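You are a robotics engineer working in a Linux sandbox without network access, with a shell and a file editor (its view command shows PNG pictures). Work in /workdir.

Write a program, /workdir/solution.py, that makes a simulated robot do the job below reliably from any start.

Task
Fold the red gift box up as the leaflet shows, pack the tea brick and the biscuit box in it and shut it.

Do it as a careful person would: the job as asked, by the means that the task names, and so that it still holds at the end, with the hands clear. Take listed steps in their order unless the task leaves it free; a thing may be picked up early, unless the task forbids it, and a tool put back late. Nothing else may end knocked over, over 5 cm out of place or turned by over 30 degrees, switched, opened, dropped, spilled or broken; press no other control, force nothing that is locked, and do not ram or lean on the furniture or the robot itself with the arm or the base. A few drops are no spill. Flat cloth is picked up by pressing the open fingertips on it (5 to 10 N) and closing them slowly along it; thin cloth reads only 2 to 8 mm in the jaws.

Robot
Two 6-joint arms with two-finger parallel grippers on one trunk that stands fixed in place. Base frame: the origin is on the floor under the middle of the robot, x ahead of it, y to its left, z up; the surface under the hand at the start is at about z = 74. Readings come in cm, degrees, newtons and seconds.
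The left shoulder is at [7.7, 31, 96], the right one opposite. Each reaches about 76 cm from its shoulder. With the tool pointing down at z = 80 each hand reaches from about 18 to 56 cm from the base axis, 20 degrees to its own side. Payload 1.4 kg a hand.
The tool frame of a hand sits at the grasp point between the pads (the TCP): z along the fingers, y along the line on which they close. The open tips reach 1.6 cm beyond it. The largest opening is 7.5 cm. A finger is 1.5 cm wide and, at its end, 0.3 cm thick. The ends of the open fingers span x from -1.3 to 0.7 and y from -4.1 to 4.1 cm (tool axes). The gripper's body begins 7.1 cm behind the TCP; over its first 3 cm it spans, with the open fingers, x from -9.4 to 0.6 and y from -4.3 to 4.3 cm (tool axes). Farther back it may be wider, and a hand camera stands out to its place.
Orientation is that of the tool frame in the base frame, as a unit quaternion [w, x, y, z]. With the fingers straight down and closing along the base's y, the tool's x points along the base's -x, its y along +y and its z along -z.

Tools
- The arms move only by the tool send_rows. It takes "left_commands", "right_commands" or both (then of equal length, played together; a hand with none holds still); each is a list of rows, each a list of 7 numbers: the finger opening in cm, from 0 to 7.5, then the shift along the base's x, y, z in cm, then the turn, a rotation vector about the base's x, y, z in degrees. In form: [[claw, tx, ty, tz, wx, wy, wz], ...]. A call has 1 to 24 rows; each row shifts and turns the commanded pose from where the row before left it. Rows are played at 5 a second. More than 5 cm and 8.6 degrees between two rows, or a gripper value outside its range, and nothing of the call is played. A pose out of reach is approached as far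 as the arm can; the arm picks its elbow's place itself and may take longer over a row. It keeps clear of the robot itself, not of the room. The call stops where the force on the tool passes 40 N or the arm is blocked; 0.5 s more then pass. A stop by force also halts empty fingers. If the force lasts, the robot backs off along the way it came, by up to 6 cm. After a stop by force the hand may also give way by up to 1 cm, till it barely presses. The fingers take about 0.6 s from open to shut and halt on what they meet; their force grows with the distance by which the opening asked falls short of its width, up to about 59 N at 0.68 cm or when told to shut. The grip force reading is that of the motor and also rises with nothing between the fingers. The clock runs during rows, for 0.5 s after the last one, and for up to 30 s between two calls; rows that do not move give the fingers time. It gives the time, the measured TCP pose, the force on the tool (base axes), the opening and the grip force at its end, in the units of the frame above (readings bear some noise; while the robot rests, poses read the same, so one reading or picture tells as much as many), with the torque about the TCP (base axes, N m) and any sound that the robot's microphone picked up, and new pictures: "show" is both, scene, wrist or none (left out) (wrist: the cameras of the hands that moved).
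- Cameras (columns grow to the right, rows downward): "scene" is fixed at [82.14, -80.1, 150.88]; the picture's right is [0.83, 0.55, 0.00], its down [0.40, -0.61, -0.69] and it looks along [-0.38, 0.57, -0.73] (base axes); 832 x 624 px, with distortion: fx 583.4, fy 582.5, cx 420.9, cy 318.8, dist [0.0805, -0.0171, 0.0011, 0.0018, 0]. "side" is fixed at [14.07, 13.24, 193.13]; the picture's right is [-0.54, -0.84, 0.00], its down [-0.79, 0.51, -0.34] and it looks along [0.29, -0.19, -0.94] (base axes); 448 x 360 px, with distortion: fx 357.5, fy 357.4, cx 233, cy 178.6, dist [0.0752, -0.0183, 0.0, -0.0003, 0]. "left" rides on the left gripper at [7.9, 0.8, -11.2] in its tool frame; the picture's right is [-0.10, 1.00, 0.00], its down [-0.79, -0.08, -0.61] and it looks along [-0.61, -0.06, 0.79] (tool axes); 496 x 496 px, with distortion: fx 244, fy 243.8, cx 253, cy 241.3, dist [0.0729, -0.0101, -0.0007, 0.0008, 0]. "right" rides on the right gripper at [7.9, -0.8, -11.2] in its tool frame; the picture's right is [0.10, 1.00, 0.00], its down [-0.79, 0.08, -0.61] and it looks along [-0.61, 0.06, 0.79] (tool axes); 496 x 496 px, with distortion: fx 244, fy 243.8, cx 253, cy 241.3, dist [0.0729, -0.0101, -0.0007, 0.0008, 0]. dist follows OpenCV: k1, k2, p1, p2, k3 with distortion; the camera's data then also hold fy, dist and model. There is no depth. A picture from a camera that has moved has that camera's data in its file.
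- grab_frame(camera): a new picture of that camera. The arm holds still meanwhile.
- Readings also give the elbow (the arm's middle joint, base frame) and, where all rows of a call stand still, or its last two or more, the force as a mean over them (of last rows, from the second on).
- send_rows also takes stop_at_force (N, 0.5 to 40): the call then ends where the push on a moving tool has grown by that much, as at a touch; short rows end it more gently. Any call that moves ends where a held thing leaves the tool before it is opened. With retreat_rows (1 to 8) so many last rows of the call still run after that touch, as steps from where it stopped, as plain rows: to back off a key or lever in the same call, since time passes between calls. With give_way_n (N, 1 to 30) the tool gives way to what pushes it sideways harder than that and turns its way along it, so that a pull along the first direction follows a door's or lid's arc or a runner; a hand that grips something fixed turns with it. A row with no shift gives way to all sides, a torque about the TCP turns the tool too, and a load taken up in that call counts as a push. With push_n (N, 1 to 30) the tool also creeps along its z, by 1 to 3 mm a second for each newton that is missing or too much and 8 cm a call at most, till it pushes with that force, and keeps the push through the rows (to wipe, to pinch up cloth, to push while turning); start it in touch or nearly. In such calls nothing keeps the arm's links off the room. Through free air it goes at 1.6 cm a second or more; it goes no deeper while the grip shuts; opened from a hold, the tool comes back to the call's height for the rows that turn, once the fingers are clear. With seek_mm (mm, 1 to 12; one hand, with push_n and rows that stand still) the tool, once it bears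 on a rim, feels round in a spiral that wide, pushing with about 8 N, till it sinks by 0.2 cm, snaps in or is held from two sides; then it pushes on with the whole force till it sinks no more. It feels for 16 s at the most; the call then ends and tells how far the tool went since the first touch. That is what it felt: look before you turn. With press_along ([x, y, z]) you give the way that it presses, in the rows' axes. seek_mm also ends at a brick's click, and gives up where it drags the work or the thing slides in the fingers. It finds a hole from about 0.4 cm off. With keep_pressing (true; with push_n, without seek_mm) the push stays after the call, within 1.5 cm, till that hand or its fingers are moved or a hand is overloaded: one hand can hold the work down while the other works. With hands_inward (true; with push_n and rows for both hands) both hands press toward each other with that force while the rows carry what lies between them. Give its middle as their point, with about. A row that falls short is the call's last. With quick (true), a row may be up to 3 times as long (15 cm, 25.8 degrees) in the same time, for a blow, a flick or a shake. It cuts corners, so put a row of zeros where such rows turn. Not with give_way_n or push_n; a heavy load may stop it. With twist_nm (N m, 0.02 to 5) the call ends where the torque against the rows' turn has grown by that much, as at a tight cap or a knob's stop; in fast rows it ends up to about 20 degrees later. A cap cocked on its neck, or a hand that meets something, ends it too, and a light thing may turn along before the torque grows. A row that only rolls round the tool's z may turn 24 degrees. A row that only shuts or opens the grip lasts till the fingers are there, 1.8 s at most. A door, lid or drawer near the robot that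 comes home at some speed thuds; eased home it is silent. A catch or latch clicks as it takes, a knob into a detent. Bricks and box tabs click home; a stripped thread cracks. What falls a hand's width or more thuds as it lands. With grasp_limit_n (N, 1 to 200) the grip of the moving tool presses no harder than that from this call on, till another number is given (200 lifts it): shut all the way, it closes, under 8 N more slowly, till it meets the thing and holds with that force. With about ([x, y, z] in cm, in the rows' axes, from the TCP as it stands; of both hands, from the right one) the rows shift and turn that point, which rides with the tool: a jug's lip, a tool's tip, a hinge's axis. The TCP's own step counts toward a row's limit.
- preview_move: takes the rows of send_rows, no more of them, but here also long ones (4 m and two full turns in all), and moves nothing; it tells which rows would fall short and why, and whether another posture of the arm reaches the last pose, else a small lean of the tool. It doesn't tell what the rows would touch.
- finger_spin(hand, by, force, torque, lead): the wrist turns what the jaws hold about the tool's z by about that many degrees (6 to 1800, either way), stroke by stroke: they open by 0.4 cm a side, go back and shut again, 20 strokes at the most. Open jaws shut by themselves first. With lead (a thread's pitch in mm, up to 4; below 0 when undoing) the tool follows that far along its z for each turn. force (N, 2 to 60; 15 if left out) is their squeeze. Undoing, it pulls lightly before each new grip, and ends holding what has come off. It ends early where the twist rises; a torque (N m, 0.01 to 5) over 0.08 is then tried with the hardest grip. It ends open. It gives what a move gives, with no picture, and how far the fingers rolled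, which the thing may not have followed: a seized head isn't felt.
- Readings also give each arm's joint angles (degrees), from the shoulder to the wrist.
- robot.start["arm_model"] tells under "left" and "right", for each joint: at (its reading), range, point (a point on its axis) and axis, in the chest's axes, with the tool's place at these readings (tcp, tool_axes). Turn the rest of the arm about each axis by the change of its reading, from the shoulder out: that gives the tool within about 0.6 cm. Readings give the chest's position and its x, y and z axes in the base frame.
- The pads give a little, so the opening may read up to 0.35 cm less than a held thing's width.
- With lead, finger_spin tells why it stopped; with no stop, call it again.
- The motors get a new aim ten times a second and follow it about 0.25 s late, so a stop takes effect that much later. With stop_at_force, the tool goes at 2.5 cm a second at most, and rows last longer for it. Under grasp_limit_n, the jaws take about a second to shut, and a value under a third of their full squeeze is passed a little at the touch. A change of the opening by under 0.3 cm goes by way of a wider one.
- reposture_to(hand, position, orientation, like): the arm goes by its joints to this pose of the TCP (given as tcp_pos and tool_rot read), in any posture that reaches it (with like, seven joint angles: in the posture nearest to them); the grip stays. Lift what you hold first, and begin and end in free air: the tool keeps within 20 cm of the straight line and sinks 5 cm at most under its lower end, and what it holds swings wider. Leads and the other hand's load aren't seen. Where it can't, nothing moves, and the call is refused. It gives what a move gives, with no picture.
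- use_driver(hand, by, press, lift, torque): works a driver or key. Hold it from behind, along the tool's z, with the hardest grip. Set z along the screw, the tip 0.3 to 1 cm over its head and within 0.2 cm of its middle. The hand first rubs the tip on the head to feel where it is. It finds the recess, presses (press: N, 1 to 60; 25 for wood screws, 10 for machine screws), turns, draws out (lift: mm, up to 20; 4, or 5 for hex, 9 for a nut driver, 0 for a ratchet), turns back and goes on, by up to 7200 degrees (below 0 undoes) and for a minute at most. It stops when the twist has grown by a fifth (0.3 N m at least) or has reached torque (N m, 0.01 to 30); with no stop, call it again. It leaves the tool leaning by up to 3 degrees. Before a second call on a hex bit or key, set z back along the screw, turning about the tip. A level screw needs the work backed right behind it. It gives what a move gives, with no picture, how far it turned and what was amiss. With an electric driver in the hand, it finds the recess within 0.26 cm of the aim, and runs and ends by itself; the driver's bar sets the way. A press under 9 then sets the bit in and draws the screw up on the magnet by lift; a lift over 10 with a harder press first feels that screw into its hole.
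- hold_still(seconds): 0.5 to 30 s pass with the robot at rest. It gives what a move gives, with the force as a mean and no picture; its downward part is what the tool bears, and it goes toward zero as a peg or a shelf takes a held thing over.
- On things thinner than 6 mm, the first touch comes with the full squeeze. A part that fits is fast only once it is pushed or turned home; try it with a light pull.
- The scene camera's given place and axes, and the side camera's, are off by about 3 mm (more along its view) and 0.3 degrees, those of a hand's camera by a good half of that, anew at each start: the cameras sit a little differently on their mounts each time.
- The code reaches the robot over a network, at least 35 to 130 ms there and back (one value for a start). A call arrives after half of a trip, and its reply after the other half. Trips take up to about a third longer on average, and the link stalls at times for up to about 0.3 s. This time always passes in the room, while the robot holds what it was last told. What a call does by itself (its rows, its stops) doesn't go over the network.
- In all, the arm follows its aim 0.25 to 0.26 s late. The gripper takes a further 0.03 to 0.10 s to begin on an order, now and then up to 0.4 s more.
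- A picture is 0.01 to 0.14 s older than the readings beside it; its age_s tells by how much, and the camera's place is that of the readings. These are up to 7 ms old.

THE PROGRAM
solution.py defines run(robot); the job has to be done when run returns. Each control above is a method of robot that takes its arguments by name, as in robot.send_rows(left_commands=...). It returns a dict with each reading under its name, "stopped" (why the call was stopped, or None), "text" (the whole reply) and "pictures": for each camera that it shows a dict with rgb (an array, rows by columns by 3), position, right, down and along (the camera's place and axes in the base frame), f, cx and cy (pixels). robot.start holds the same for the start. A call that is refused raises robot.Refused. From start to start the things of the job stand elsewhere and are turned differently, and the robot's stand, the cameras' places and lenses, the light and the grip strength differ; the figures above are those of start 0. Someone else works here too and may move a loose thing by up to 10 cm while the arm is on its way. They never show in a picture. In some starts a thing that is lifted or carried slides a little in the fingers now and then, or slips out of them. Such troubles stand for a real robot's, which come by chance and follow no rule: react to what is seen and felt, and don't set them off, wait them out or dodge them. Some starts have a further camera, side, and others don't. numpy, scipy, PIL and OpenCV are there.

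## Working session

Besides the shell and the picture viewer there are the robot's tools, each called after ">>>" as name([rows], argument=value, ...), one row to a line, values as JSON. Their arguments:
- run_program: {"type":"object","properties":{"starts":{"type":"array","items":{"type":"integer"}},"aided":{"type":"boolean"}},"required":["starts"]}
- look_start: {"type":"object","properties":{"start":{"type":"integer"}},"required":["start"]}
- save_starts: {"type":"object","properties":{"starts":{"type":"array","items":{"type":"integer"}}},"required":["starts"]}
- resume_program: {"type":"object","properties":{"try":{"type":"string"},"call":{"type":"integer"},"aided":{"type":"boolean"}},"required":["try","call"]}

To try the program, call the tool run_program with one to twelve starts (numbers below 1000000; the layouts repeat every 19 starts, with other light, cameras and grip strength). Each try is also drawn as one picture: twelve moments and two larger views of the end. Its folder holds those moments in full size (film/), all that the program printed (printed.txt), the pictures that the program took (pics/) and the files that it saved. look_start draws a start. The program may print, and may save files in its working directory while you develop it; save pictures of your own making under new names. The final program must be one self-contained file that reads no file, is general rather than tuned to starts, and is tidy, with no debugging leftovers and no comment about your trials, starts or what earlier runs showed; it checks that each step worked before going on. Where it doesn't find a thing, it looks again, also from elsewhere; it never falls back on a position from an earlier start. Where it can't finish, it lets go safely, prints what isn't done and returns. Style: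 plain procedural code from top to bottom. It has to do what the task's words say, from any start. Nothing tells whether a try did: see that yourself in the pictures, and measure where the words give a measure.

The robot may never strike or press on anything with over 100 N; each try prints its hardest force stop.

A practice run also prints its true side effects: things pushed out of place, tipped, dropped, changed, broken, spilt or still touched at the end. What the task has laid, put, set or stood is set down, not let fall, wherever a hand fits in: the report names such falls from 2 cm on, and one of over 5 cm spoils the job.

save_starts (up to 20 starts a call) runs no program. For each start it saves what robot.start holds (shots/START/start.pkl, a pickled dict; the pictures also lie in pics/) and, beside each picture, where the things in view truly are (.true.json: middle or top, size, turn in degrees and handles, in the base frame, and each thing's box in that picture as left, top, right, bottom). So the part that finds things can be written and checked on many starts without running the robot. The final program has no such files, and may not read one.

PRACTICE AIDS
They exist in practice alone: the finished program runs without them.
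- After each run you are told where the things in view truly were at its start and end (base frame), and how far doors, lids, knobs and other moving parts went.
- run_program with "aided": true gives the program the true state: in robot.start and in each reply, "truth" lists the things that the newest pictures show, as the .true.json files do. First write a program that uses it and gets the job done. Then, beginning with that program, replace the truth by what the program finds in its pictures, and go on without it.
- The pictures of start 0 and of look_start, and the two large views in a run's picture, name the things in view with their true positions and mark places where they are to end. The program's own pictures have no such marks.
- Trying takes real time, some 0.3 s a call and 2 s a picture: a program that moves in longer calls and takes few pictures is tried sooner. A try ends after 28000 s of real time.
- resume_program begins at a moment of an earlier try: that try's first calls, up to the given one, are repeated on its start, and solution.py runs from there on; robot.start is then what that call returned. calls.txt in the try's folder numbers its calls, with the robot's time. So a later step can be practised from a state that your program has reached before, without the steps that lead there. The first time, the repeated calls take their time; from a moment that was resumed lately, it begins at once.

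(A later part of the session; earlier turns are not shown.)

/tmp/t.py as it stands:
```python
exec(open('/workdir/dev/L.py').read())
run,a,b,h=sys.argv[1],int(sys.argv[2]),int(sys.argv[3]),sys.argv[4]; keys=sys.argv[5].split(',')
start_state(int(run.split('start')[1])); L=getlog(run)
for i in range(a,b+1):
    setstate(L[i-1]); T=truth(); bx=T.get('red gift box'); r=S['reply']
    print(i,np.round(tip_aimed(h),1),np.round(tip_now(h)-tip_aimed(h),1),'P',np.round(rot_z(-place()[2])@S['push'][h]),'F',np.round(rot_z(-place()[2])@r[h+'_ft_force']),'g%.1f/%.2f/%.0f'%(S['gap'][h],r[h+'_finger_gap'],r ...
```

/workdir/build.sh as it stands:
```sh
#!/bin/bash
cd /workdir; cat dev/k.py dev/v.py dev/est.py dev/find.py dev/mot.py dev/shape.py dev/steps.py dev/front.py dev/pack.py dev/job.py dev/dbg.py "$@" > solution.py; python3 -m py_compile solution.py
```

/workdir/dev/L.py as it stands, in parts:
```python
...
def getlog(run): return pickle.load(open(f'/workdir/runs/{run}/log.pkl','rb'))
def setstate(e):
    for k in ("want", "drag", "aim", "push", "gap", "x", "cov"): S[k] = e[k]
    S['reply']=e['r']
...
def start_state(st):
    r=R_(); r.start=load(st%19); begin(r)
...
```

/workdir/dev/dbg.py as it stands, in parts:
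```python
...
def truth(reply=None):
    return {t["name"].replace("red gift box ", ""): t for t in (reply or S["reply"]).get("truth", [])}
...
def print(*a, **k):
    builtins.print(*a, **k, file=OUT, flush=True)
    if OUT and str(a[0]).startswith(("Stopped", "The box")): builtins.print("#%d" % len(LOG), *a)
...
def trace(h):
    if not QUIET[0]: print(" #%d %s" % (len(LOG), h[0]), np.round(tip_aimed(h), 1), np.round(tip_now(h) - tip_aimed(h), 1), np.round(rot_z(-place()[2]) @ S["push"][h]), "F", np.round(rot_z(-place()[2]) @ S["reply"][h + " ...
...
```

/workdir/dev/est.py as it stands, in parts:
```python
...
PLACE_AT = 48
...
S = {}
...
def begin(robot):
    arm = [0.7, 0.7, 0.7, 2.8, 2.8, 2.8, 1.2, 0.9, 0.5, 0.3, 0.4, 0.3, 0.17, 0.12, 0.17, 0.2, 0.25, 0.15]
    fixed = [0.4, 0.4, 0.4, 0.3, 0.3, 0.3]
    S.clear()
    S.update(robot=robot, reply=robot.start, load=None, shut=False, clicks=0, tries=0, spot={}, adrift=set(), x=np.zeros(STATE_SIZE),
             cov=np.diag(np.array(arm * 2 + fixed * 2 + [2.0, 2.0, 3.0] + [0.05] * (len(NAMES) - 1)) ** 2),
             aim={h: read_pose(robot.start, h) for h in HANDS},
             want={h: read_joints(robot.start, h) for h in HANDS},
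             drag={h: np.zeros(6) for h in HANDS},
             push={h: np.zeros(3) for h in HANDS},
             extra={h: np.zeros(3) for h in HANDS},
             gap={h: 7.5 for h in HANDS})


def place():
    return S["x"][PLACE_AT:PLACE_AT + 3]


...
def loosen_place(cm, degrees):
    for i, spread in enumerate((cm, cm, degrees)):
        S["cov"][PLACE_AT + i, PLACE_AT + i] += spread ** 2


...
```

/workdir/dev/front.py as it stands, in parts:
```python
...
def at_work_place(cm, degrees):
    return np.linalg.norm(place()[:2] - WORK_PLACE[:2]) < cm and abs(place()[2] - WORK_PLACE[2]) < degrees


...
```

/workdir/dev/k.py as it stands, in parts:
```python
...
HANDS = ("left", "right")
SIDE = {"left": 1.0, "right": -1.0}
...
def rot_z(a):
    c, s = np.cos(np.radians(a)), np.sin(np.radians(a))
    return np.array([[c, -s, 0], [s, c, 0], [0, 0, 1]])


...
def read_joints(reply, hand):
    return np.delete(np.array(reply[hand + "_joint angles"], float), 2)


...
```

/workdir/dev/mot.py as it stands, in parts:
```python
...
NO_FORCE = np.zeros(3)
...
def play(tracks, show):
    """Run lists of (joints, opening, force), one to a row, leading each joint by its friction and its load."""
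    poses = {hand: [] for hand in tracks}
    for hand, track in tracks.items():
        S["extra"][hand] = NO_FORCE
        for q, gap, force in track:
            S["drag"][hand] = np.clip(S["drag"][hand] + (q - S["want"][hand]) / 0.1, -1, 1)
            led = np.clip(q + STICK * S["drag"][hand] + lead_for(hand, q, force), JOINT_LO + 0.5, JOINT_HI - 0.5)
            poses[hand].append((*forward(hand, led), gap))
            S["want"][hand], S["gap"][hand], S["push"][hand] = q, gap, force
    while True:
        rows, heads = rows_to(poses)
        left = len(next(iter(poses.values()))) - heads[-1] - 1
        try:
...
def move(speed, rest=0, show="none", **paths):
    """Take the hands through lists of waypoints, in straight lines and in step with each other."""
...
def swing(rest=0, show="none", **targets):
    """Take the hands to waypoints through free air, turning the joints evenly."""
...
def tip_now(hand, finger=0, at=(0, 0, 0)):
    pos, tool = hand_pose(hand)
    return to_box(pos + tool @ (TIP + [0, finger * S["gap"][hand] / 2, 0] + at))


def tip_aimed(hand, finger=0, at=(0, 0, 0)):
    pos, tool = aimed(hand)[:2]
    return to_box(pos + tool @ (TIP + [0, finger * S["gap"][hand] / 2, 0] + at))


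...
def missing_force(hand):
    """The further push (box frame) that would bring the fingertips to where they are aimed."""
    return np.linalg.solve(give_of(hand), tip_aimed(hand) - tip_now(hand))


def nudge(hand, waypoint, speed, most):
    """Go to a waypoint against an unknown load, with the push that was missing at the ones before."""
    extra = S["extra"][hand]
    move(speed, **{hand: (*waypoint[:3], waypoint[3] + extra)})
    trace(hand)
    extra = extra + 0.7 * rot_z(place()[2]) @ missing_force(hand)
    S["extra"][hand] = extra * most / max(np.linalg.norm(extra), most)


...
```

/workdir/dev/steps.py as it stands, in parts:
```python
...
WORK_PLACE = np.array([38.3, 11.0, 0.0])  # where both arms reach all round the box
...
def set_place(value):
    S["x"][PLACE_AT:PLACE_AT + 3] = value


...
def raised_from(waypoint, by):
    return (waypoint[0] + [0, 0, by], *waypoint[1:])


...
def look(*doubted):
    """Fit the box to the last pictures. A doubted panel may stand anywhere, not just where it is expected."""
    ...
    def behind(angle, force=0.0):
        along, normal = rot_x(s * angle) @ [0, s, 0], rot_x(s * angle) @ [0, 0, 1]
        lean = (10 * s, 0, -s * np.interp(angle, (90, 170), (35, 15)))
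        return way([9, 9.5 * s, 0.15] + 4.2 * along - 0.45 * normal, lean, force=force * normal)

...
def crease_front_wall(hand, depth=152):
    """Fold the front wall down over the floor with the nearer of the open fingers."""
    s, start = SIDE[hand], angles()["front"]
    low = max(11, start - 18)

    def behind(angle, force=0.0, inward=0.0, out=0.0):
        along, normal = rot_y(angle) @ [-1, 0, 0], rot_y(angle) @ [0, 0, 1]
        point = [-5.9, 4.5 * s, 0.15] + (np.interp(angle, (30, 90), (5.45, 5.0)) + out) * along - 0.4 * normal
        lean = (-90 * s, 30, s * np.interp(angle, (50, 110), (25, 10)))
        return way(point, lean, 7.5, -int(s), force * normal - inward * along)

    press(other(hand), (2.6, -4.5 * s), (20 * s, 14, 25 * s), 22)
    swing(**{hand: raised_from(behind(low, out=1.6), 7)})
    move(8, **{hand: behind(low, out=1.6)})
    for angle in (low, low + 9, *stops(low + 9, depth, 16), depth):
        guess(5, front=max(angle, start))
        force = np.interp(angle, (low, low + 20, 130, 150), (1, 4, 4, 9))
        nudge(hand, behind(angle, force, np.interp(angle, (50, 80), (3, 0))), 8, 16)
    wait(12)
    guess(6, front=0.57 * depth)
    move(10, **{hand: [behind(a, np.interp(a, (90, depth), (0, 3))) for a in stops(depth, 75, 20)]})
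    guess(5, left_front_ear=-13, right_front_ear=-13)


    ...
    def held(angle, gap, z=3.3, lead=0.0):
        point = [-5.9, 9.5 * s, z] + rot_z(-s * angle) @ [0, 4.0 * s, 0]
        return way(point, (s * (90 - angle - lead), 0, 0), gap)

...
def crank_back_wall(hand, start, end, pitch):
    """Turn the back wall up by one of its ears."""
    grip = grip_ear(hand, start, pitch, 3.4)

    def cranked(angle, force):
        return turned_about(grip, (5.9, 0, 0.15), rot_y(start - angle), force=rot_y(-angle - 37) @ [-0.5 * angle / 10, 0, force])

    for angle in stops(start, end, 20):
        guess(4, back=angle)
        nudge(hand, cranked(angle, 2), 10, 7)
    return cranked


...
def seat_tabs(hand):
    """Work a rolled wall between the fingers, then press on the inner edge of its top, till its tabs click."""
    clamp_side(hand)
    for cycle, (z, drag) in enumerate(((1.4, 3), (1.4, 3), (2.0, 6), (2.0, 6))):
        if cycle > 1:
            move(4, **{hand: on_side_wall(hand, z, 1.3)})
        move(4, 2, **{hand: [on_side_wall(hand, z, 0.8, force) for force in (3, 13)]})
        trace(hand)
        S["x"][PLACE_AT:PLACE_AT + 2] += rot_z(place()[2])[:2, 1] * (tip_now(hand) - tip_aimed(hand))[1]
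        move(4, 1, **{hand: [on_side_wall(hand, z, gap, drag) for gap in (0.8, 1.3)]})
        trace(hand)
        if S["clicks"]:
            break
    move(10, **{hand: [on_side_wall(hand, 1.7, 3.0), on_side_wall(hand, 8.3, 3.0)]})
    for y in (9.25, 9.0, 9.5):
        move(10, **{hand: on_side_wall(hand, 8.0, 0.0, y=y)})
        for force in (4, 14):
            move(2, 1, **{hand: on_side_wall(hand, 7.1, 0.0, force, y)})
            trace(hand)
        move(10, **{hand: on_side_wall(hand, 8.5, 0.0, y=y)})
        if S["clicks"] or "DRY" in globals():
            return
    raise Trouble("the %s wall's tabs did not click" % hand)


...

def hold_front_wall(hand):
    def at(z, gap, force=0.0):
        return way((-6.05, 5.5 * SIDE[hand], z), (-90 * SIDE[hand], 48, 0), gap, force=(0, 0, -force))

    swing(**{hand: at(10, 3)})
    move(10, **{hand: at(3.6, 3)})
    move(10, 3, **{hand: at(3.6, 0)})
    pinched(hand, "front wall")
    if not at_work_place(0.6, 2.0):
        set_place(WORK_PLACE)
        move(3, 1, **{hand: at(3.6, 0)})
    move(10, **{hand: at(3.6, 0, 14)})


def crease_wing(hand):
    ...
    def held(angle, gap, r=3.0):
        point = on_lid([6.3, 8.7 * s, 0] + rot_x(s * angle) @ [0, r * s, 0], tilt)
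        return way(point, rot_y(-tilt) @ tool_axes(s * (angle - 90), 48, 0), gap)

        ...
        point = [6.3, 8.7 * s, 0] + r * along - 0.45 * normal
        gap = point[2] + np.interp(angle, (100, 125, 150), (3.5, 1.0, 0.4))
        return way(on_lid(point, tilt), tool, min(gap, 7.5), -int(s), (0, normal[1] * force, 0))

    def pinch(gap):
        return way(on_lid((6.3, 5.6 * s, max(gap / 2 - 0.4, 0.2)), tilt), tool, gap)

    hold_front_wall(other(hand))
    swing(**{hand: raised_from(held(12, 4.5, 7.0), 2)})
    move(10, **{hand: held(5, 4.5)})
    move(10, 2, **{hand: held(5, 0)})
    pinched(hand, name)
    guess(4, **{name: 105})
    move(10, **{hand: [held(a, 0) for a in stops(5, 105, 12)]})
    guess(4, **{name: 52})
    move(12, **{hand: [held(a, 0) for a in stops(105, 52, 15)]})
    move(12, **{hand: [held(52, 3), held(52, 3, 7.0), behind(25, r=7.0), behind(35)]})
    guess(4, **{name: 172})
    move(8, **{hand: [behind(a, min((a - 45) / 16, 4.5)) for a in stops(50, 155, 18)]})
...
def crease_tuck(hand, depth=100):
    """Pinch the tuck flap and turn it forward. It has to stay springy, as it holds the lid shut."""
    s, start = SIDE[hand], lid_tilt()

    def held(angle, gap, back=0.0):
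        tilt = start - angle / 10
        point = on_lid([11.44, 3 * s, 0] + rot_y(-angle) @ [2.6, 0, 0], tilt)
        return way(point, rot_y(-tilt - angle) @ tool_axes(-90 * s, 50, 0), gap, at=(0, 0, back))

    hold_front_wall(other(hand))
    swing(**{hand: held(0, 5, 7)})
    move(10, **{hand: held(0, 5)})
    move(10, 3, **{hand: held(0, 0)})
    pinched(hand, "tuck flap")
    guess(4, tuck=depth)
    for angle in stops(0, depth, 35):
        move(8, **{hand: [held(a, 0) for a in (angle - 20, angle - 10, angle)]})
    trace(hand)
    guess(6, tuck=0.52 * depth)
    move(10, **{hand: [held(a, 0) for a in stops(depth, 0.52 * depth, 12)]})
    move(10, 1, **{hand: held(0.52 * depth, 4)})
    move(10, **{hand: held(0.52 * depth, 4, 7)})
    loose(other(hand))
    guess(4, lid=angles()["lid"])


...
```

```bash
cd /workdir; python3 /tmp/t.py 069_start97 311 330 left Lw,B,lid; echo; python3 /tmp/t.py 069_start97 311 320 right Lw,B,lid; echo; grep -n "== crease_wing left" runs/069_start98/log.txt runs/069_start95/log.txt; python3 - <<'E'
exec(open('/workdir/dev/L.py').read())
L=getlog('069_start97'); start_state(97)
for i in range(314,321):
    setstate(L[i-1]); print(i, np.round(S['want']['left']), np.round(read_joints(S['reply'],'left')-S['want']['left'],1))
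print(np.round(S['x'][:18],2))
E
```

```text
311 [-3.1 21.  17. ] [-0.2  0.1  0.1] P [0. 0. 0.] F [-0.  0. -0.] g7.5/7.49/0 B=85 Lw=0 lid=-0 (39.0, 9.9, 74.1, -2.0, 0)
312 [-3.1 21.  17. ] [-0.2  0.1  0.1] P [0. 0. 0.] F [ 1.  0. -0.] g7.5/7.49/0 B=85 Lw=0 lid=-0 (39.0, 9.9, 74.1, -2.0, 0)
313 [-3.1 21.  17. ] [-0.3  0.1  0.1] P [0. 0. 0.] F [ 1. -0.  0.] g7.5/7.49/0 B=85 Lw=0 lid=0 (39.5, 9.9, 74.1, -1.0, 0)
314 [-1.3 20.3 17. ] [-0.3  0.1  0.1] P [0. 0. 0.] F [ 1. -0.  0.] g7.5/7.49/0 B=85 Lw=0 lid=0 (39.1, 10.4, 74.2, -1.0, 0)
315 [-1.3 20.3 17. ] [-0.3  0.1  0.1] P [0. 0. 0.] F [ 2. -0. -0.] g7.5/7.49/0 B=85 Lw=0 lid=0 (39.1, 10.4, 74.1, -1.0, 0)
316 [ 5.4 15.6 15. ] [-0.2  0.  -0.1] P [0. 0. 0.] F [ 0. -0.  0.] g4.5/4.48/0 B=85 Lw=0 (39.1, 10.4, 74.1, -1.0, 0)
317 [ 6.6 11.9 12.9] [0.7 1.8 0.6] P [0. 0. 0.] F [-1.  6.  3.] g4.5/4.47/0 B=84 Lw=-10 (39.1, 10.4, 74.1, -1.0, 0)
318 [ 6.6 11.7 12.9] [0.7 0.2 0.4] P [0. 0. 0.] F [-0. -0.  0.] g0.0/0.02/43 B=84 Lw=1 (39.2, 10.4, 74.1, -2.0, 0)
319 [ 6.6 11.7 13. ] [0.5 0.  0.1] P [0. 0. 0.] F [1. 1. 2.] g3.0/3.01/0 Lw=-3 lid=-2 (39.2, 10.4, 74.1, -2.0, 0)
320 [ 6.7 11.7 13. ] [0.5 0.  0.1] P [0. 0. 0.] F [0. 0. 1.] g3.0/3.01/0 Lw=-3 lid=-2 (39.2, 10.4, 74.1, -2.0, 0)
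321 [-4.8 21.1 17. ] [-0.1  0.1  0.3] P [0. 0. 0.] F [ 1. -1.  0.] g3.0/3.01/0 Lw=-1 (39.2, 10.4, 74.1, -2.0, 0)
322 [-4.8 21.1 17. ] [-0.1  0.2  0.3] P [0. 0. 0.] F [0. 1. 1.] g3.0/3.01/0 B=84 Lw=-1 lid=-2 (39.2, 10.4, 74.1, -2.0, 0)
323 [-4.8 21.1 17. ] [-0.1  0.1  0.3] P [0. 0. 0.] F [ 2. -1.  1.] g3.0/3.01/0 B=84 lid=-2 (39.2, 10.4, 74.1, -2.0, 0)
324 [-4.8 21.1 17. ] [-0.1  0.1  0.2] P [0. 0. 0.] F [2. 0. 0.] g3.0/3.01/0 B=84 lid=-1 (39.7, 10.4, 74.1, -1.0, 0)
325 [-3.  20.8 17. ] [-0.1  0.1  0.2] P [0. 0. 0.] F [1. 0. 0.] g3.0/3.01/0 B=84 lid=-1 (39.0, 10.5, 74.2, -1.0, 0)
326 [-3.  20.8 17. ] [-0.1  0.2  0.2] P [0. 0. 0.] F [1. 0. 0.] g3.0/3.01/0 B=84 lid=-1 (39.0, 10.5, 74.2, -1.0, 0)
327 [ 5.5 15.6 15. ] [ 0.  -0.1 -0.1] P [0. 0. 0.] F [-4. -3. -1.] g4.5/4.49/0 B=84 Lw=-1 (39.0, 10.5, 74.2, -1.0, 0)
328 [ 6.7 11.9 12.9] [0.7 1.6 0.6] P [0. 0. 0.] F [-3.  5.  2.] g4.5/4.49/0 B=84 Lw=-9 (39.2, 10.3, 74.1, -2.0, 0)
329 [ 6.6 11.7 12.9] [0.6 0.  0.3] P [0. 0. 0.] F [-0.  0.  0.] g0.0/0.01/43 Lw=1 lid=-1 (39.2, 10.3, 74.2, -2.0, 0)
330 [ 6.7 11.7 13. ] [ 0.2 -0.1  0.2] P [0. 0. 0.] F [-1. -1.  0.] g3.0/2.99/0 Lw=-3 lid=-1 (39.2, 10.3, 74.1, -1.0, 0)

311 [-5.9 -5.6 10. ] [-0.3 -0.1 -0.4] P [0. 0. 0.] F [0. 0. 2.] g3.0/2.99/0 B=85 Lw=0 lid=-0 (39.0, 9.9, 74.1, -2.0, 0)
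312 [-6.1 -5.5  3.6] [0.3 0.4 0.6] P [0. 0. 0.] F [-2. -1.  4.] g3.0/2.99/0 B=85 Lw=0 lid=-0 (39.0, 9.9, 74.1, -2.0, 0)
313 [-6.1 -5.5  3.6] [0.3 0.5 0.6] P [0. 0. 0.] F [-1. -1.  3.] g0.0/0.23/58 B=85 Lw=0 lid=0 (39.5, 9.9, 74.1, -1.0, 0)
314 [-6.1 -5.5  3.6] [0.7 0.3 0.6] P [0. 0. 0.] F [-1. -2.  2.] g0.0/0.23/58 B=85 Lw=0 lid=0 (39.1, 10.4, 74.2, -1.0, 0)
315 [-6.1 -5.5  3.6] [0.5 0.1 0.2] P [  0.   0. -14.] F [-2. -6. 20.] g0.0/0.23/58 B=85 Lw=0 lid=0 (39.1, 10.4, 74.1, -1.0, 0)
316 [-6.1 -5.5  3.6] [0.5 0.1 0.2] P [  0.   0. -14.] F [-3. -6. 19.] g0.0/0.23/58 B=85 Lw=0 (39.1, 10.4, 74.1, -1.0, 0)
317 [-6.1 -5.5  3.6] [0.5 0.1 0.2] P [  0.   0. -14.] F [-3. -5. 19.] g0.0/0.23/58 B=84 Lw=-10 (39.1, 10.4, 74.1, -1.0, 0)
318 [-6.1 -5.5  3.6] [0.6 0.1 0.2] P [  0.   0. -14.] F [-3. -5. 20.] g0.0/0.23/58 B=84 Lw=1 (39.2, 10.4, 74.1, -2.0, 0)
319 [-6.1 -5.5  3.6] [0.2 0.5 0.4] P [0. 0. 0.] F [-1. -1.  1.] g3.0/3.04/0 Lw=-3 lid=-2 (39.2, 10.4, 74.1, -2.0, 0)
320 [-6.1 -5.4  9.5] [-0.   0.2  0.1] P [0. 0. 0.] F [ 0.  0. -1.] g3.0/3.04/0 Lw=-3 lid=-2 (39.2, 10.4, 74.1, -2.0, 0)

runs/069_start98/log.txt:182:== crease_wing left #303 t=591
runs/069_start95/log.txt:183:== crease_wing left #300 t=592
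314 [ -7.   4. 114.  52.  70. -53.] [-0.1 -0.5  0.4  0.2  0.1  0. ]
315 [ -7.   4. 114.  52.  70. -53.] [-0.1 -0.5  0.4  0.2  0.1  0. ]
316 [-10.  29.  91.  66.  43. -88.] [-0.  -0.2  0.6 -0.3  0.2  0.2]
317 [ -4.  35.  87.  66.  42. -90.] [-2.  -1.  -0.6 -0.2  1.4  0.3]
318 [ -4.  35.  87.  66.  42. -90.] [ 0.1 -0.2 -1.3 -0.   0.9 -0.6]
319 [ -4.  35.  87.  66.  42. -90.] [ 0.1  0.5 -1.1  0.   0.3 -0.6]
320 [ -4.  35.  87.  66.  42. -90.] [ 0.1  0.5 -1.1  0.1  0.3 -0.6]
[-0.2  -0.16 -0.98 -3.76 -0.2   1.64 -1.8   0.4  -0.09 -0.13  0.35  0.04 -0.08 -0.27  0.38  0.09 -0.    0.08]
```

```bash
cd /workdir; awk '/== crease_back_wall/{p=1} /== bend_side/{p=0} p' runs/069_start91/log.txt | cut -c1-130 | sed 's/ [LR][oti]=[0-9-]*//g' | head -30; n=$(grep -m1 "== crease_back_wall" runs/069_start91/log.txt | sed 's/.*#\([0-9]*\).*/\1/'); python3 /tmp/t.py 069_start91 $((n+4)) $((n+22)) left B,LBe,RBe; cat > /tmp/x3.py <<'E'
exec(open('/workdir/dev/L.py').read())
run,a,b,h=sys.argv[1],int(sys.argv[2]),int(sys.argv[3]),sys.argv[4]
L=getlog(run); start_state(int(run.split('start')[1]))
for i in range(a,b+1):
    setstate(L[i-1]); print(i, np.round(S['want'][h]), np.round(read_joints(S['reply'],h)-S['want'][h],1), S['reply']['time_s'])
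E
python3 /tmp/x3.py 069_start91 $((n+4)) $((n+22)) left
```

```text
== crease_back_wall left #185 t=366
   pinch back ear 23.0 LBe=91 RFe=91 F=88 RBe=92 LFe=90 
 #193 l [8.2 9.2 3.9] [-0.2  0.4 -0.7] [-2.  0.  0.] F [ 6.  0. -2.] g0.23 LBe=91 RFe=91 F=88 B=19 RBe=92 LFe=90
 #194 l [6.9 9.2 4.4] [-0.3  0.6 -0.6] [-3. -0.  1.] F [ 6.  1. -4.] g0.23 LBe=90 RFe=91 F=88 RBe=92 LFe=90 B=38
 #195 l [5.5 9.2 4.5] [-0.5  0.8 -0.7] [-3. -1.  1.] F [3. 3. 0.] g0.23 LBe=90 RFe=91 F=88 LFe=90 RBe=92 B=56
   free LBe=91 RFe=91 F=88 B=24 RBe=92 LFe=90 
   pinch back ear 19.0 LBe=90 RFe=91 F=88 RBe=92 B=24 LFe=90 
 #201 l [6.6 9.4 4.5] [0.1 0.6 0.4] [-2.  0. -2.] F [7. 2. 6.] g0.19 LBe=90 RFe=91 F=88 RBe=92 B=40 LFe=90
 #202 l [5.3 9.2 4.5] [0.  0.7 0.6] [-2. -1. -4.] F [ 3.  2. 10.] g0.19 LBe=90 RFe=91 F=88 RBe=92 LFe=90 B=57
 #203 l [4.1 9.2 4.1] [-0.2  0.6  0.7] [ 1. -2. -8.] F [-4.  4. 17.] g0.19 LBe=90 RFe=91 RBe=92 F=88 LFe=90 B=74
back: stopped in row 3 (left hand): the force on the tool passed its limit at 40 N (the readings are from after the stop); the com
   doubt back 33.0 0.0 -37.5 -172.3 -290.9 RFe=82 LFe=90 LBe=91 RBe=92 F=86 
#210 look 0.93 [37.1  9.6 -1.5] ([36.8, 10.1], -1.0, 0) F 90/86 B 28/? LFe 88/90 LBe 94/91 Lt 3/4 Li 14/13 RFe 88/82 RBe 95/92 Rt 
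== crease_back_wall left #210 t=405
   eased grip_ear 1063 left [ 13.  77.  14. 104.  87.  10.] 7.2
   pinch back ear 21.0 LBe=91 RFe=82 F=86 RBe=92 B=29 LFe=90 
 #218 l [6.6 9.3 4.5] [0.2 0.3 0.1] [-2.  0. -2.] F [6. 0. 5.] g0.21 LBe=91 RFe=82 F=86 RBe=92 B=46 LFe=90
 #219 l [5.3 9.3 4.5] [0.2 0.2 0.2] [-2. -0. -3.] F [3. 1. 5.] g0.21 LBe=91 RFe=82 F=86 RBe=92 LFe=90 B=62
 #220 l [4.1 9.3 4.2] [0.2 0.2 0.2] [-1. -1. -5.] F [3. 1. 5.] g0.21 LBe=91 RFe=82 RBe=92 LFe=90 F=86 B=79
 #221 l [3.  9.3 3.4] [0.4 0.1 0.4] [ 1. -1. -7.] F [ 1.  2. 12.] g0.21 LBe=92 RFe=82 LFe=90 RBe=92 F=86 B=92
   free LBe=91 RFe=82 F=86 RBe=92 LFe=90 B=46 
   doubt back 46.0 0.0 -186.4 -327.7 -425.7 -529.6 RFe=82 LFe=90 LBe=91 RBe=92 
#226 look 0.96 [37.2  9.7 -1.5] ([36.8, 10.1], -2.0, 0) F 90/? B 46/? LFe 88/90 LBe 94/91 Lt 3/4 Li 14/13 RFe 88/82 RBe 95/92 Rt 3
189 [-3.1 21.  17. ] [-0.4 -0.  -0. ] P [0. 0. 0.] F [2. 0. 1.] g0.0/0.01/42 B=-0 LBe=90 RBe=92 (37.0, 10.5, 74.1, -4.0, 0)
190 [10.   9.5  8.9] [-0.2 -0.  -0.1] P [0. 0. 0.] F [-7.  2.  0.] g4.0/3.98/0 B=0 LBe=90 RBe=92 (37.0, 10.5, 74.1, -4.0, 0)
191 [9.3 9.2 3. ] [-0.   0.1 -0.1] P [0. 0. 0.] F [-0. -1.  1.] g4.0/3.98/0 B=0 LBe=90 RBe=92 (37.0, 10.5, 74.1, -4.0, 0)
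192 [9.3 9.2 3. ] [-0.5  0.4 -0.7] P [0. 0. 0.] F [-3.  2. -1.] g0.0/0.23/55 B=-0 LBe=91 RBe=92 (37.0, 10.5, 74.1, -4.0, 0)
193 [8.2 9.2 3.9] [-0.2  0.4 -0.7] P [-2.  0.  0.] F [ 6.  0. -2.] g0.0/0.23/55 B=19 LBe=91 RBe=92 (37.0, 10.5, 74.1, -4.0, 0)
194 [6.9 9.2 4.4] [-0.3  0.6 -0.6] P [-3. -0.  1.] F [ 6.  1. -4.] g0.0/0.23/55 B=38 LBe=90 RBe=92 (36.8, 10.6, 74.1, -2.0, 0)
195 [5.5 9.2 4.5] [-0.5  0.8 -0.7] P [-3. -1.  1.] F [3. 3. 0.] g0.0/0.23/55 B=56 LBe=90 RBe=92 (36.5, 10.7, 74.1, -1.0, 0)
196 [5.5 9.2 4.5] [-0.5  0.8 -0.7] P [-3. -1.  1.] F [3. 3. 0.] g0.0/0.23/55 B=56 LBe=90 RBe=92 (36.5, 10.7, 74.1, -1.0, 0)
197 [7.7 9.  4.1] [-0.9  0.9 -0.7] P [-1.  0. -1.] F [-3.  2. -3.] g0.0/0.23/55 B=24 LBe=91 RBe=92 (36.6, 10.7, 74.1, -1.0, 0)
198 [7.7 9.  4.1] [-0.4  0.6 -0.5] P [0. 0. 0.] F [-2.  0.  0.] g4.0/3.98/0 B=24 LBe=91 RBe=92 (36.6, 10.7, 74.1, -1.0, 0)
199 [7.8 9.2 4.1] [-0.1 -0.   0. ] P [0. 0. 0.] F [-6.  2.  1.] g4.0/3.98/0 B=24 LBe=91 RBe=92 (36.6, 10.7, 74.1, -1.0, 0)
200 [7.8 9.2 4.1] [0.  0.7 0.1] P [0. 0. 0.] F [-1.  1.  2.] g0.0/0.19/55 B=24 LBe=90 RBe=92 (36.6, 10.7, 74.1, -1.0, 0)
201 [6.6 9.4 4.5] [0.1 0.6 0.4] P [-2.  0. -2.] F [7. 2. 6.] g0.0/0.19/55 B=40 LBe=90 RBe=92 (36.6, 10.7, 74.1, -1.0, 0)
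202 [5.3 9.2 4.5] [0.  0.7 0.6] P [-2. -1. -4.] F [ 3.  2. 10.] g0.0/0.19/55 B=57 LBe=90 RBe=92 (36.6, 10.7, 74.1, -1.0, 0)
203 [4.1 9.2 4.1] [-0.2  0.6  0.7] P [ 1. -2. -8.] F [-4.  4. 17.] g0.0/0.19/55 B=74 LBe=90 RBe=92 (36.6, 10.7, 74.1, -1.0, 0)
204 [3.7 9.9 4.8] [-0. -0.  0.] P [0. 0. 0.] F [0. 1. 1.] g0.0/0.19/55 B=83 LBe=92 RBe=92 (36.9, 10.8, 74.2, -3.0, 0)
205 [3.7 9.9 4.8] [-0.2 -0.1 -0.2] P [0. 0. 0.] F [-0.  0. -0.] g3.0/3.00/0 B=28 LBe=91 RBe=92 (36.9, 10.3, 74.1, -2.0, 0)
206 [3.7 9.8 9.5] [-0.3 -0.1 -0.2] P [0. 0. 0.] F [ 1. -1. -2.] g3.0/3.00/0 B=29 LBe=91 RBe=92 (36.8, 10.1, 74.2, -1.0, 0)
207 [-3. 21. 17.] [-0.3 -0.1 -0.2] P [0. 0. 0.] F [-1. -1. -2.] g3.0/3.00/0 LBe=91 RBe=92 (36.8, 10.1, 74.2, -1.0, 0)
189 [ -8.  -3. 120.  48.  71. -54.] [-0.2 -0.3  0.3  0.5 -0.3 -0.3] 371.8
190 [14. 59. 48. 79. 89.  9.] [ 0.1 -0.4  1.  -0.4  0.  -0.1] 374.4
191 [14. 61. 59. 66. 89.  9.] [-0.2  0.1  0.2 -0.2  0.   0.1] 375.7
192 [14. 61. 59. 66. 89.  9.] [-0.2 -0.   1.7 -1.   0.6  0. ] 377.7
193 [16. 38. 97. 33. 93. 11.] [-0.2  0.8  0.3 -0.5  0.5  0. ] 379.0
194 [ 19.  23. 125.   1.  98.  12.] [-0.5  0.5  1.  -1.   0.6  0.7] 380.4
195 [ 22.  19. 148. -36. 104.  11.] [-0.5  0.7  0.8 -0.4  1.1  1.3] 381.7
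196 [ 22.  19. 148. -36. 104.  11.] [-0.4  0.7  0.8 -0.4  1.1  1.3] 385.3
197 [ 17.  32. 107.  22.  95.  11.] [-0.7  0.4  1.1  0.3  0.8  1.5] 387.4
198 [ 17.  32. 107.  22.  95.  11.] [-0.7  0.3  0.5  0.1 -0.   0. ] 388.6
199 [14. 69. 44. 82. 88.  9.] [ 0.1 -0.4  0.7 -0.5 -0.1  0.2] 390.3
200 [14. 69. 44. 82. 88.  9.] [-0.9 -0.5  0.7 -0.3  0.4  0.3] 391.9
201 [15. 44. 85. 49. 91. 10.] [-0.8 -0.5  0.   0.5  0.6  0.8] 393.1
202 [ 18.  28. 113.  21.  95.  12.] [-0.7 -0.9 -0.   1.1  0.8  1.1] 394.2
203 [ 20.  18. 137.  -9. 100.  13.] [-0.3 -1.7 -0.   2.1  1.3  1.2] 395.4
204 [ 22.  15. 146. -24. 105.  14.] [0. 0. 0. 0. 0. 0.] 396.5
205 [ 22.  15. 146. -24. 105.  14.] [-0.1  0.  -0.   0.7 -0.5 -0. ] 398.4
206 [ 22.   5. 143. -10. 105.  14.] [-0.1  0.1 -0.4  1.2 -0.8 -0. ] 400.0
207 [ -8.  -2. 120.  48.  70. -56.] [ 0.7  0.   0.2  0.3  0.8 -0.2] 402.8
```

```bash
cd /workdir; for r in 91 92 93 94 95 96 97 98 99 100 101 102; do awk '/== roll right/{p=1;n=0} p{n++; if(n>1 && n<8) print} ' runs/069_start$r/log.txt | grep "#... l " | cut -c1-110 | tail -2; done; echo;  for r in 92 93 94 95 96 97 98 99 100 101 102; do awk '/== crease_back_wall/{p=1} /== bend_side/{p=0} p' runs/069_start$r/log.txt | grep "#... l " | tail -1 | sed 's/ [LR][FB]e=[0-9-]*//g; s/ [LR][oti]=[0-9-]*//g'; done
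```

```text
 #245 l [4.1 9.3 4.2] [-0.1  0.1 -0.2] [-1. -0. -3.] F [ 3. -1.  3.] g0.22 B=75 Ri=19 Rt=12
 #246 l [3.1 9.3 3.6] [-0.2  0.1 -0.3] [ 0. -0. -3.] F [-1. -1.  6.] g0.22 B=89 Ri=19 Rt=12
 #210 l [4.1 9.3 4.2] [-0.3 -0.  -0.6] [-1.  0. -3.] F [ 4. -2.  0.] g0.22 B=74 Ri=20 Rt=12
 #211 l [3.2 9.3 3.6] [-0.3  0.1 -0.6] [-0.  1. -1.] F [-1.  0.  5.] g0.22 B=88 Ri=20 Rt=12
 #245 l [4.1 9.3 4.2] [-0.2 -0.2 -0.2] [-0.  0. -4.] F [2. 0. 4.] g0.20 B=74 Ri=17 Rt=14
 #246 l [3.1 9.3 3.6] [ 0.  -0.2 -0.3] [ 1.  1. -4.] F [-0.  1.  7.] g0.20 B=89 Ri=17 Rt=14
 #233 l [4.1 9.3 4.1] [-0.3  0.  -0. ] [ 0. -0. -5.] F [ 1. -0.  5.] g0.23 B=75 Ri=14 Rt=17
 #234 l [3.1 9.3 3.6] [-0.2  0.  -0.1] [ 2. -0. -6.] F [-1.  0.  8.] g0.23 B=89 Ri=14 Rt=17
 #218 l [4.1 9.3 4.2] [-0.   0.1 -0.3] [-1. -0. -3.] F [5. 0. 2.] g0.20 B=75 Ri=16 Rt=15
 #219 l [3.2 9.3 3.6] [ 0.   0.1 -0.4] [-0. -0. -2.] F [0. 1. 5.] g0.20 B=89 Ri=16 Rt=15
 #215 l [4.  9.3 4.1] [-0.5  0.1 -0.4] [-0. -0. -4.] F [ 3. -0.  3.] g0.22 B=74 Ri=16 Rt=15
 #216 l [3.1 9.3 3.6] [-0.5  0.1 -0.6] [ 2. -0. -4.] F [-0.  0.  5.] g0.22 B=88 Ri=16 Rt=15
 #228 l [4.3 9.4 4.3] [-0.4  0.1 -0. ] [-0. -0. -5.] F [ 3. -2.  5.] g0.21 B=71 Ri=14 Rt=24
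 #229 l [3.2 9.4 3.6] [-0.1  0.1 -0.2] [ 2. -0. -6.] F [-0.  0.  6.] g0.17 B=88 Ri=14 Rt=24
 #221 l [4.1 9.3 4.2] [-0.2  0.  -0.2] [-0. -0. -4.] F [ 3. -1.  3.] g0.20 B=74 Ri=18 Rt=12
 #222 l [3.1 9.3 3.6] [-0.1  0.1 -0.3] [ 1. -0. -4.] F [-0.  0.  6.] g0.20 B=88 Ri=18 Rt=12
 #208 l [4.1 9.2 4.2] [-0.2  0.2 -0.3] [-0. -0. -4.] F [4. 1. 2.] g0.25 B=74 Ri=17 Rt=14
 #209 l [3.2 9.2 3.6] [-0.3  0.2 -0.4] [ 1. -0. -3.] F [0. 1. 4.] g0.25 B=88 Ri=17 Rt=14
 #217 l [4.  9.2 4.1] [-0.2  0.1 -0.1] [-0. -0. -4.] F [ 2. -2.  4.] g0.16 B=74 Ri=16 Rt=16
 #218 l [3.1 9.2 3.6] [-0.1  0.  -0.3] [ 2. -0. -5.] F [-2.  0.  8.] g0.16 B=89 Ri=16 Rt=16
 #229 l [4.2 9.3 4.2] [-0.2  0.2 -0.3] [-1. -0. -3.] F [3. 0. 2.] g0.21 B=75 Ri=15 Rt=16
 #230 l [3.2 9.3 3.6] [-0.2  0.2 -0.4] [ 0. -0. -3.] F [ 2. -0.  3.] g0.21 B=89 Ri=15 Rt=16
 #207 l [4.1 9.3 4.2] [-0.6  0.2 -0.2] [ 0. -0. -5.] F [ 0. -1.  5.] g0.23 B=74 Ri=16 Rt=16
 #208 l [3.1 9.3 3.6] [-0.3  0.1 -0.4] [ 3. -0. -6.] F [1. 0. 4.] g0.23 B=88 Ri=16 Rt=16

 #186 l [3.  9.3 3.4] [-0.2  0.2 -0.1] [ 2. -1. -6.] F [-5. -0. 15.] g0.21 F=87 Lw=1 B=92
 #221 l [3.  9.3 3.4] [0.1 0.1 0.2] [ 1. -0. -6.] F [-2.  2. 12.] g0.22 F=88 B=92
 #209 l [3.  9.3 3.4] [-0.3  0.3  0. ] [ 4. -2. -9.] F [-4.  2. 11.] g0.22 F=87 B=92
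 #194 l [3.  9.3 3.4] [0.2 0.2 0.2] [  3.  -2. -10.] F [-7.  2. 19.] g0.19 F=88 B=92
 #191 l [3.  9.3 3.4] [-0.1  0.2 -0.3] [ 1. -0. -4.] F [-1. -0.  8.] g0.20 F=86 B=92
 #204 l [3.  9.4 3.5] [-0.   0.3 -0.3] [-1.  1. -4.] F [ 5. -0.  6.] g0.20 F=89 B=83
 #197 l [3.  9.3 3.4] [0.2 0.2 0.3] [  4.  -2. -11.] F [-7.  2. 18.] g0.20 F=87 B=92
 #184 l [3.  9.2 3.4] [-0.3  0.3 -0. ] [  5.  -2. -11.] F [-5.  1. 13.] g0.19 F=87 B=92
 #193 l [3.  9.2 3.4] [-0.1  0.1  0. ] [ 3. -1. -9.] F [-6.  1. 16.] g0.20 F=88 B=92
 #205 l [3.  9.3 3.5] [-0.   0.3 -0.2] [ 1. -1. -6.] F [2. 2. 8.] g0.24 F=88 B=91
 #183 l [3.  9.2 3.4] [-0.2  0.2  0.2] [  5.  -1. -11.] F [-6.  1. 15.] g0.19 F=88 B=92
```

```bash
cd /workdir; cat > /tmp/x4.py <<'E'
exec(open('/workdir/dev/L.py').read())
import glob,os
for run in sorted(glob.glob(sys.argv[1])):
    run=os.path.basename(run); start_state(int(run.split('start')[1])); L=getlog(run); out=[]; bias=None; held={h:False for h in HANDS}
    for i,l in enumerate(L):
        setstate(l); b=truth().get('red gift box')
        if not b: continue
        if l['shown']: bias=place()[:2]-b['centre'][:2]
        for h in HANDS:
            now=np.linalg.norm(tip_aimed(h)-[-6.05,5.5*SIDE[h],3.6])<0.3 and S['push'][h][2]<-10
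            if now and not held[h]:
                e=tip_now(h)-tip_aimed(h); d=b['centre'][:2]+bias-place()[:2]
                out.append('%s%s e %4.1f %4.1f d %4.1f %4.1f %2.0f'%(h[0],'*' if at_work_place(.01,.01) else ' ',e[0],e[1],*d,b['yaw']+90-place()[2]))
            held[h]=now
    print(run[-3:],' | '.join(out))
E
python3 /tmp/x4.py 'runs/06[69]_*'
```

```text
t62 r* e -0.0  0.2 d  0.7 -0.3 -1 | l* e  0.4 -0.4 d  0.7  0.1  1 | l* e  0.4 -0.1 d  0.7  0.5  1
t67 r  e  0.0  0.1 d  0.2  0.0  0 | l* e  0.4 -0.4 d  0.4 -0.3  0 | l  e  0.0 -0.3 d  0.2  0.1  1
t77 r* e  0.6  0.3 d  0.4 -0.0  1 | l* e  0.3 -0.4 d  0.4  0.1  0 | l  e -0.3 -0.5 d -0.2  0.1  0
t78 
t83 r* e  0.2  0.0 d  0.8 -0.4 -1 | l* e  0.1 -0.2 d  0.2  0.0  0 | l  e -0.1 -0.1 d -0.1  0.1 -0
t84 r* e -0.0  0.2 d  0.4 -0.2  1 | l  e  0.0 -0.3 d -0.1  0.0 -0 | l  e  0.0 -0.2 d -0.1 -0.1 -1
t85 r* e  0.4  0.3 d  0.7 -0.0 -1 | l* e  0.4 -0.3 d  0.5  0.2  1 | l  e  0.1 -0.3 d  0.2  0.1  0
t86 
t87 r  e -0.1  0.2 d  0.3 -0.1  1 | l* e  0.1 -0.3 d  0.1 -0.1 -1 | l  e  0.0 -0.3 d  0.1  0.1  0
t88 r* e  0.2  0.3 d  0.7 -0.1 -1 | l  e -0.1 -0.5 d  0.0  0.0 -1 | l* e  0.0 -0.6 d  0.2  0.1  0
t89 r* e  0.3  0.1 d  0.8 -0.4  0 | l* e  0.5 -0.4 d  0.7 -0.2 -1 | l* e  0.7 -0.0 d  0.8  0.1  0
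t90 r* e  0.0  0.2 d  0.6 -0.3  0 | l* e  0.3 -0.3 d  0.4  0.0  0 | l  e  0.2 -0.2 d  0.2  0.0 -0
100 r* e  0.1  0.2 d  0.6 -0.2  0 | l* e  0.2 -0.4 d  0.6 -0.1 -1 | l  e -0.2 -0.4 d  0.1  0.0 -0
101 r* e -0.1  0.3 d -0.3  0.1  1 | l  e  0.3 -0.3 d  0.2  0.1 -0 | l  e  0.2 -0.3 d  0.2  0.1 -0
102 r* e  0.3  0.1 d  0.8 -0.1  0 | l  e -0.2 -0.2 d  0.0  0.0 -0 | l  e -0.4 -0.2 d -0.2  0.1  0
t91 r* e  0.3  0.2 d  0.4  0.1  0 | l* e  0.2 -0.3 d  0.6  0.3  1 | l  e -0.0 -0.3 d  0.2  0.1 -0
t92 r* e  0.2  0.0 d  0.4 -0.1  0 | l  e  0.1 -0.3 d  0.2  0.1  1 | l* e  0.1 -0.2 d  0.1  0.2  1
t93 r* e  0.1  0.3 d  0.6 -0.1  0 | l* e  0.2 -0.1 d  0.3 -0.0  0 | l  e -0.1 -0.3 d  0.0  0.0 -0
t94 r* e -0.0  0.2 d  0.6 -0.2 -1 | l  e  0.2 -0.3 d  0.4  0.2  1 | l* e  0.6 -0.2 d  0.7  0.1  0
t95 r* e  0.4  0.1 d  0.5 -0.2 -1 | l  e  0.2 -0.4 d  0.3  0.1 -0 | l* e  0.4 -0.3 d  0.6  0.2  0
t96 r* e  0.3  0.1 d  0.6 -0.3  0 | l  e  0.3 -0.2 d  0.2  0.0 -0 | l* e  0.3 -0.2 d  0.4  0.1  0
t97 r* e  0.5  0.1 d  1.2 -0.4 -1 | r* e  0.6  0.1 d  1.1 -0.3 -1 | r* e  0.4  0.0 d  0.9 -0.5 -1
t98 r* e  0.2  0.2 d  0.4 -0.1 -1 | l  e -0.0 -0.1 d  0.0  0.0  0 | l  e -0.1 -0.0 d -0.1  0.0 -0
t99 r* e  0.3  0.2 d  0.3 -0.1 -1 | l  e -0.2 -0.5 d -0.1  0.0  1 | l  e -0.0 -0.5 d  0.0  0.0 -0
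```

```bash
cd /workdir; python3 - <<'E'
def sub(f,a,b,n=1):
    s=open(f).read(); assert s.count(a)>=1,(f,a); 
    if n==1: assert s.count(a)==1,(f,a,s.count(a))
    open(f,'w').write(s.replace(a,b))
sub('dev/mot.py','''def nudge(hand, waypoint, speed, most):
    """Go to a waypoint against an unknown load, with the push that was missing at the ones before."""
    extra = S["extra"][hand]
    move(speed, **{hand: (*waypoint[:3], waypoint[3] + extra)})
    trace(hand)
    extra = extra + 0.7 * rot_z(place()[2]) @ missing_force(hand)
    S["extra"][hand] = extra * most / max(np.linalg.norm(extra), most)
''','''def nudge(hand, waypoint, extra, most=16.0):
    """Go to a waypoint against an unknown load with an extra push. Returns the extra push for the next one."""
    move(8, **{hand: (*waypoint[:3], waypoint[3] + extra)})
    trace(hand)
    extra = extra + 0.7 * rot_z(place()[2]) @ missing_force(hand)
    return extra * most / max(np.linalg.norm(extra), most)


def follow_fingers(hand, axis):
    """The box lies where the fingers that pinch it have got to, along this axis of its frame."""
    S["x"][PLACE_AT:PLACE_AT + 2] += rot_z(place()[2])[:2, axis] * (tip_now(hand) - tip_aimed(hand))[axis]
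''')
sub('dev/mot.py','''        S["extra"][hand] = NO_FORCE
''','')
sub('dev/est.py','''             extra={h: np.zeros(3) for h in HANDS},
''','')
sub('dev/steps.py','''        S["x"][PLACE_AT:PLACE_AT + 2] += rot_z(place()[2])[:2, 1] * (tip_now(hand) - tip_aimed(hand))[1]
''','''        follow_fingers(hand, 1)
''')
sub('dev/steps.py','''    move(8, **{hand: behind(low, out=1.6)})
''','''    move(8, **{hand: behind(low, out=1.6)})
    extra = NO_FORCE
''')
sub('dev/steps.py','nudge(hand, behind(angle, force, np.interp(angle, (50, 80), (3, 0))), 8, 16)','extra = nudge(hand, behind(angle, force, np.interp(angle, (50, 80), (3, 0))), extra)')
sub('dev/steps.py','''        nudge(hand, cranked(angle, 2), 10, 7)
''','''        move(10, **{hand: cranked(angle, 2)})
        trace(hand)
''')
sub('dev/steps.py','''def hold_front_wall(hand):
''','''def hold_front_wall(hand):
    """Pinch the front wall, draw the box back to the work place if it has strayed, and hold it down."""
''')
sub('dev/steps.py','''    if not at_work_place(0.6, 2.0):
        set_place(WORK_PLACE)
        move(3, 1, **{hand: at(3.6, 0)})
    move(10, **{hand: at(3.6, 0, 14)})
''','''    strayed = not at_work_place(0.9, 2.5)
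    if strayed:
        set_place(WORK_PLACE)
        move(3, 1, **{hand: at(3.6, 0)})
    move(10, 1, "both" if strayed else "none", **{hand: at(3.6, 0, 14)})
    follow_fingers(hand, 0)
    if strayed:
        loosen_place(0.5, 1.5)
        look()
''')
sub('dev/steps.py','''    swing(**{hand: raised_from(held(12, 4.5, 7.0), 2)})
    move(10, **{hand: held(5, 4.5)})
''','''    swing(**{hand: raised_from(held(4, 7.0, 7.0), 2)})
    move(10, **{hand: held(2, 7.0)})
''')
sub('dev/steps.py','''    swing(**{hand: held(0, 5, 7)})
    move(10, **{hand: held(0, 5)})
''','''    swing(**{hand: held(0, 7, 7)})
    move(10, **{hand: held(0, 7)})
''')
E
./build.sh; for s in 3 10; do python3 dev/dry.py $s -f 2>&1 | tail -30 | grep -v "finger.*\(ear\|inner\|outer\|top\|front\|floor\)"; done
```

```text
dry calls 346 time 709
CARD -1.1 right finger tuck 100 of 7 | move(8, **{hand: [held(a, 0) for a in (angle - 20, angle - 10, angle)]
CARD -0.6 left finger left wing 0 of 6 | move(10, 2, **{hand: held(5, 0)})
CARD -0.5 left finger tuck 0 of 4 | move(6, 2, **{hand: pinch(0.0)})
CARD -0.3 right finger tuck 0 of 7 | move(10, 3, **{hand: held(0, 0)})
EASED grip_ear 1066 left 1.9 (10, 72, 36, 87, 86, 10)
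EASED grip_ear 1067 left 1.9 (10, 72, 36, 87, 86, 10)
dry calls 343 time 704
CARD -1.1 right finger tuck 100 of 7 | move(8, **{hand: [held(a, 0) for a in (angle - 20, angle - 10, angle)]
CARD -0.6 left finger left wing 0 of 6 | move(10, 2, **{hand: held(5, 0)})
CARD -0.5 left finger tuck 0 of 4 | move(6, 2, **{hand: pinch(0.0)})
CARD -0.3 right finger tuck 0 of 7 | move(10, 3, **{hand: held(0, 0)})
EASED grip_ear 1066 left 1.9 (10, 72, 36, 87, 86, 10)
EASED grip_ear 1067 left 1.9 (10, 72, 36, 87, 86, 10)
```

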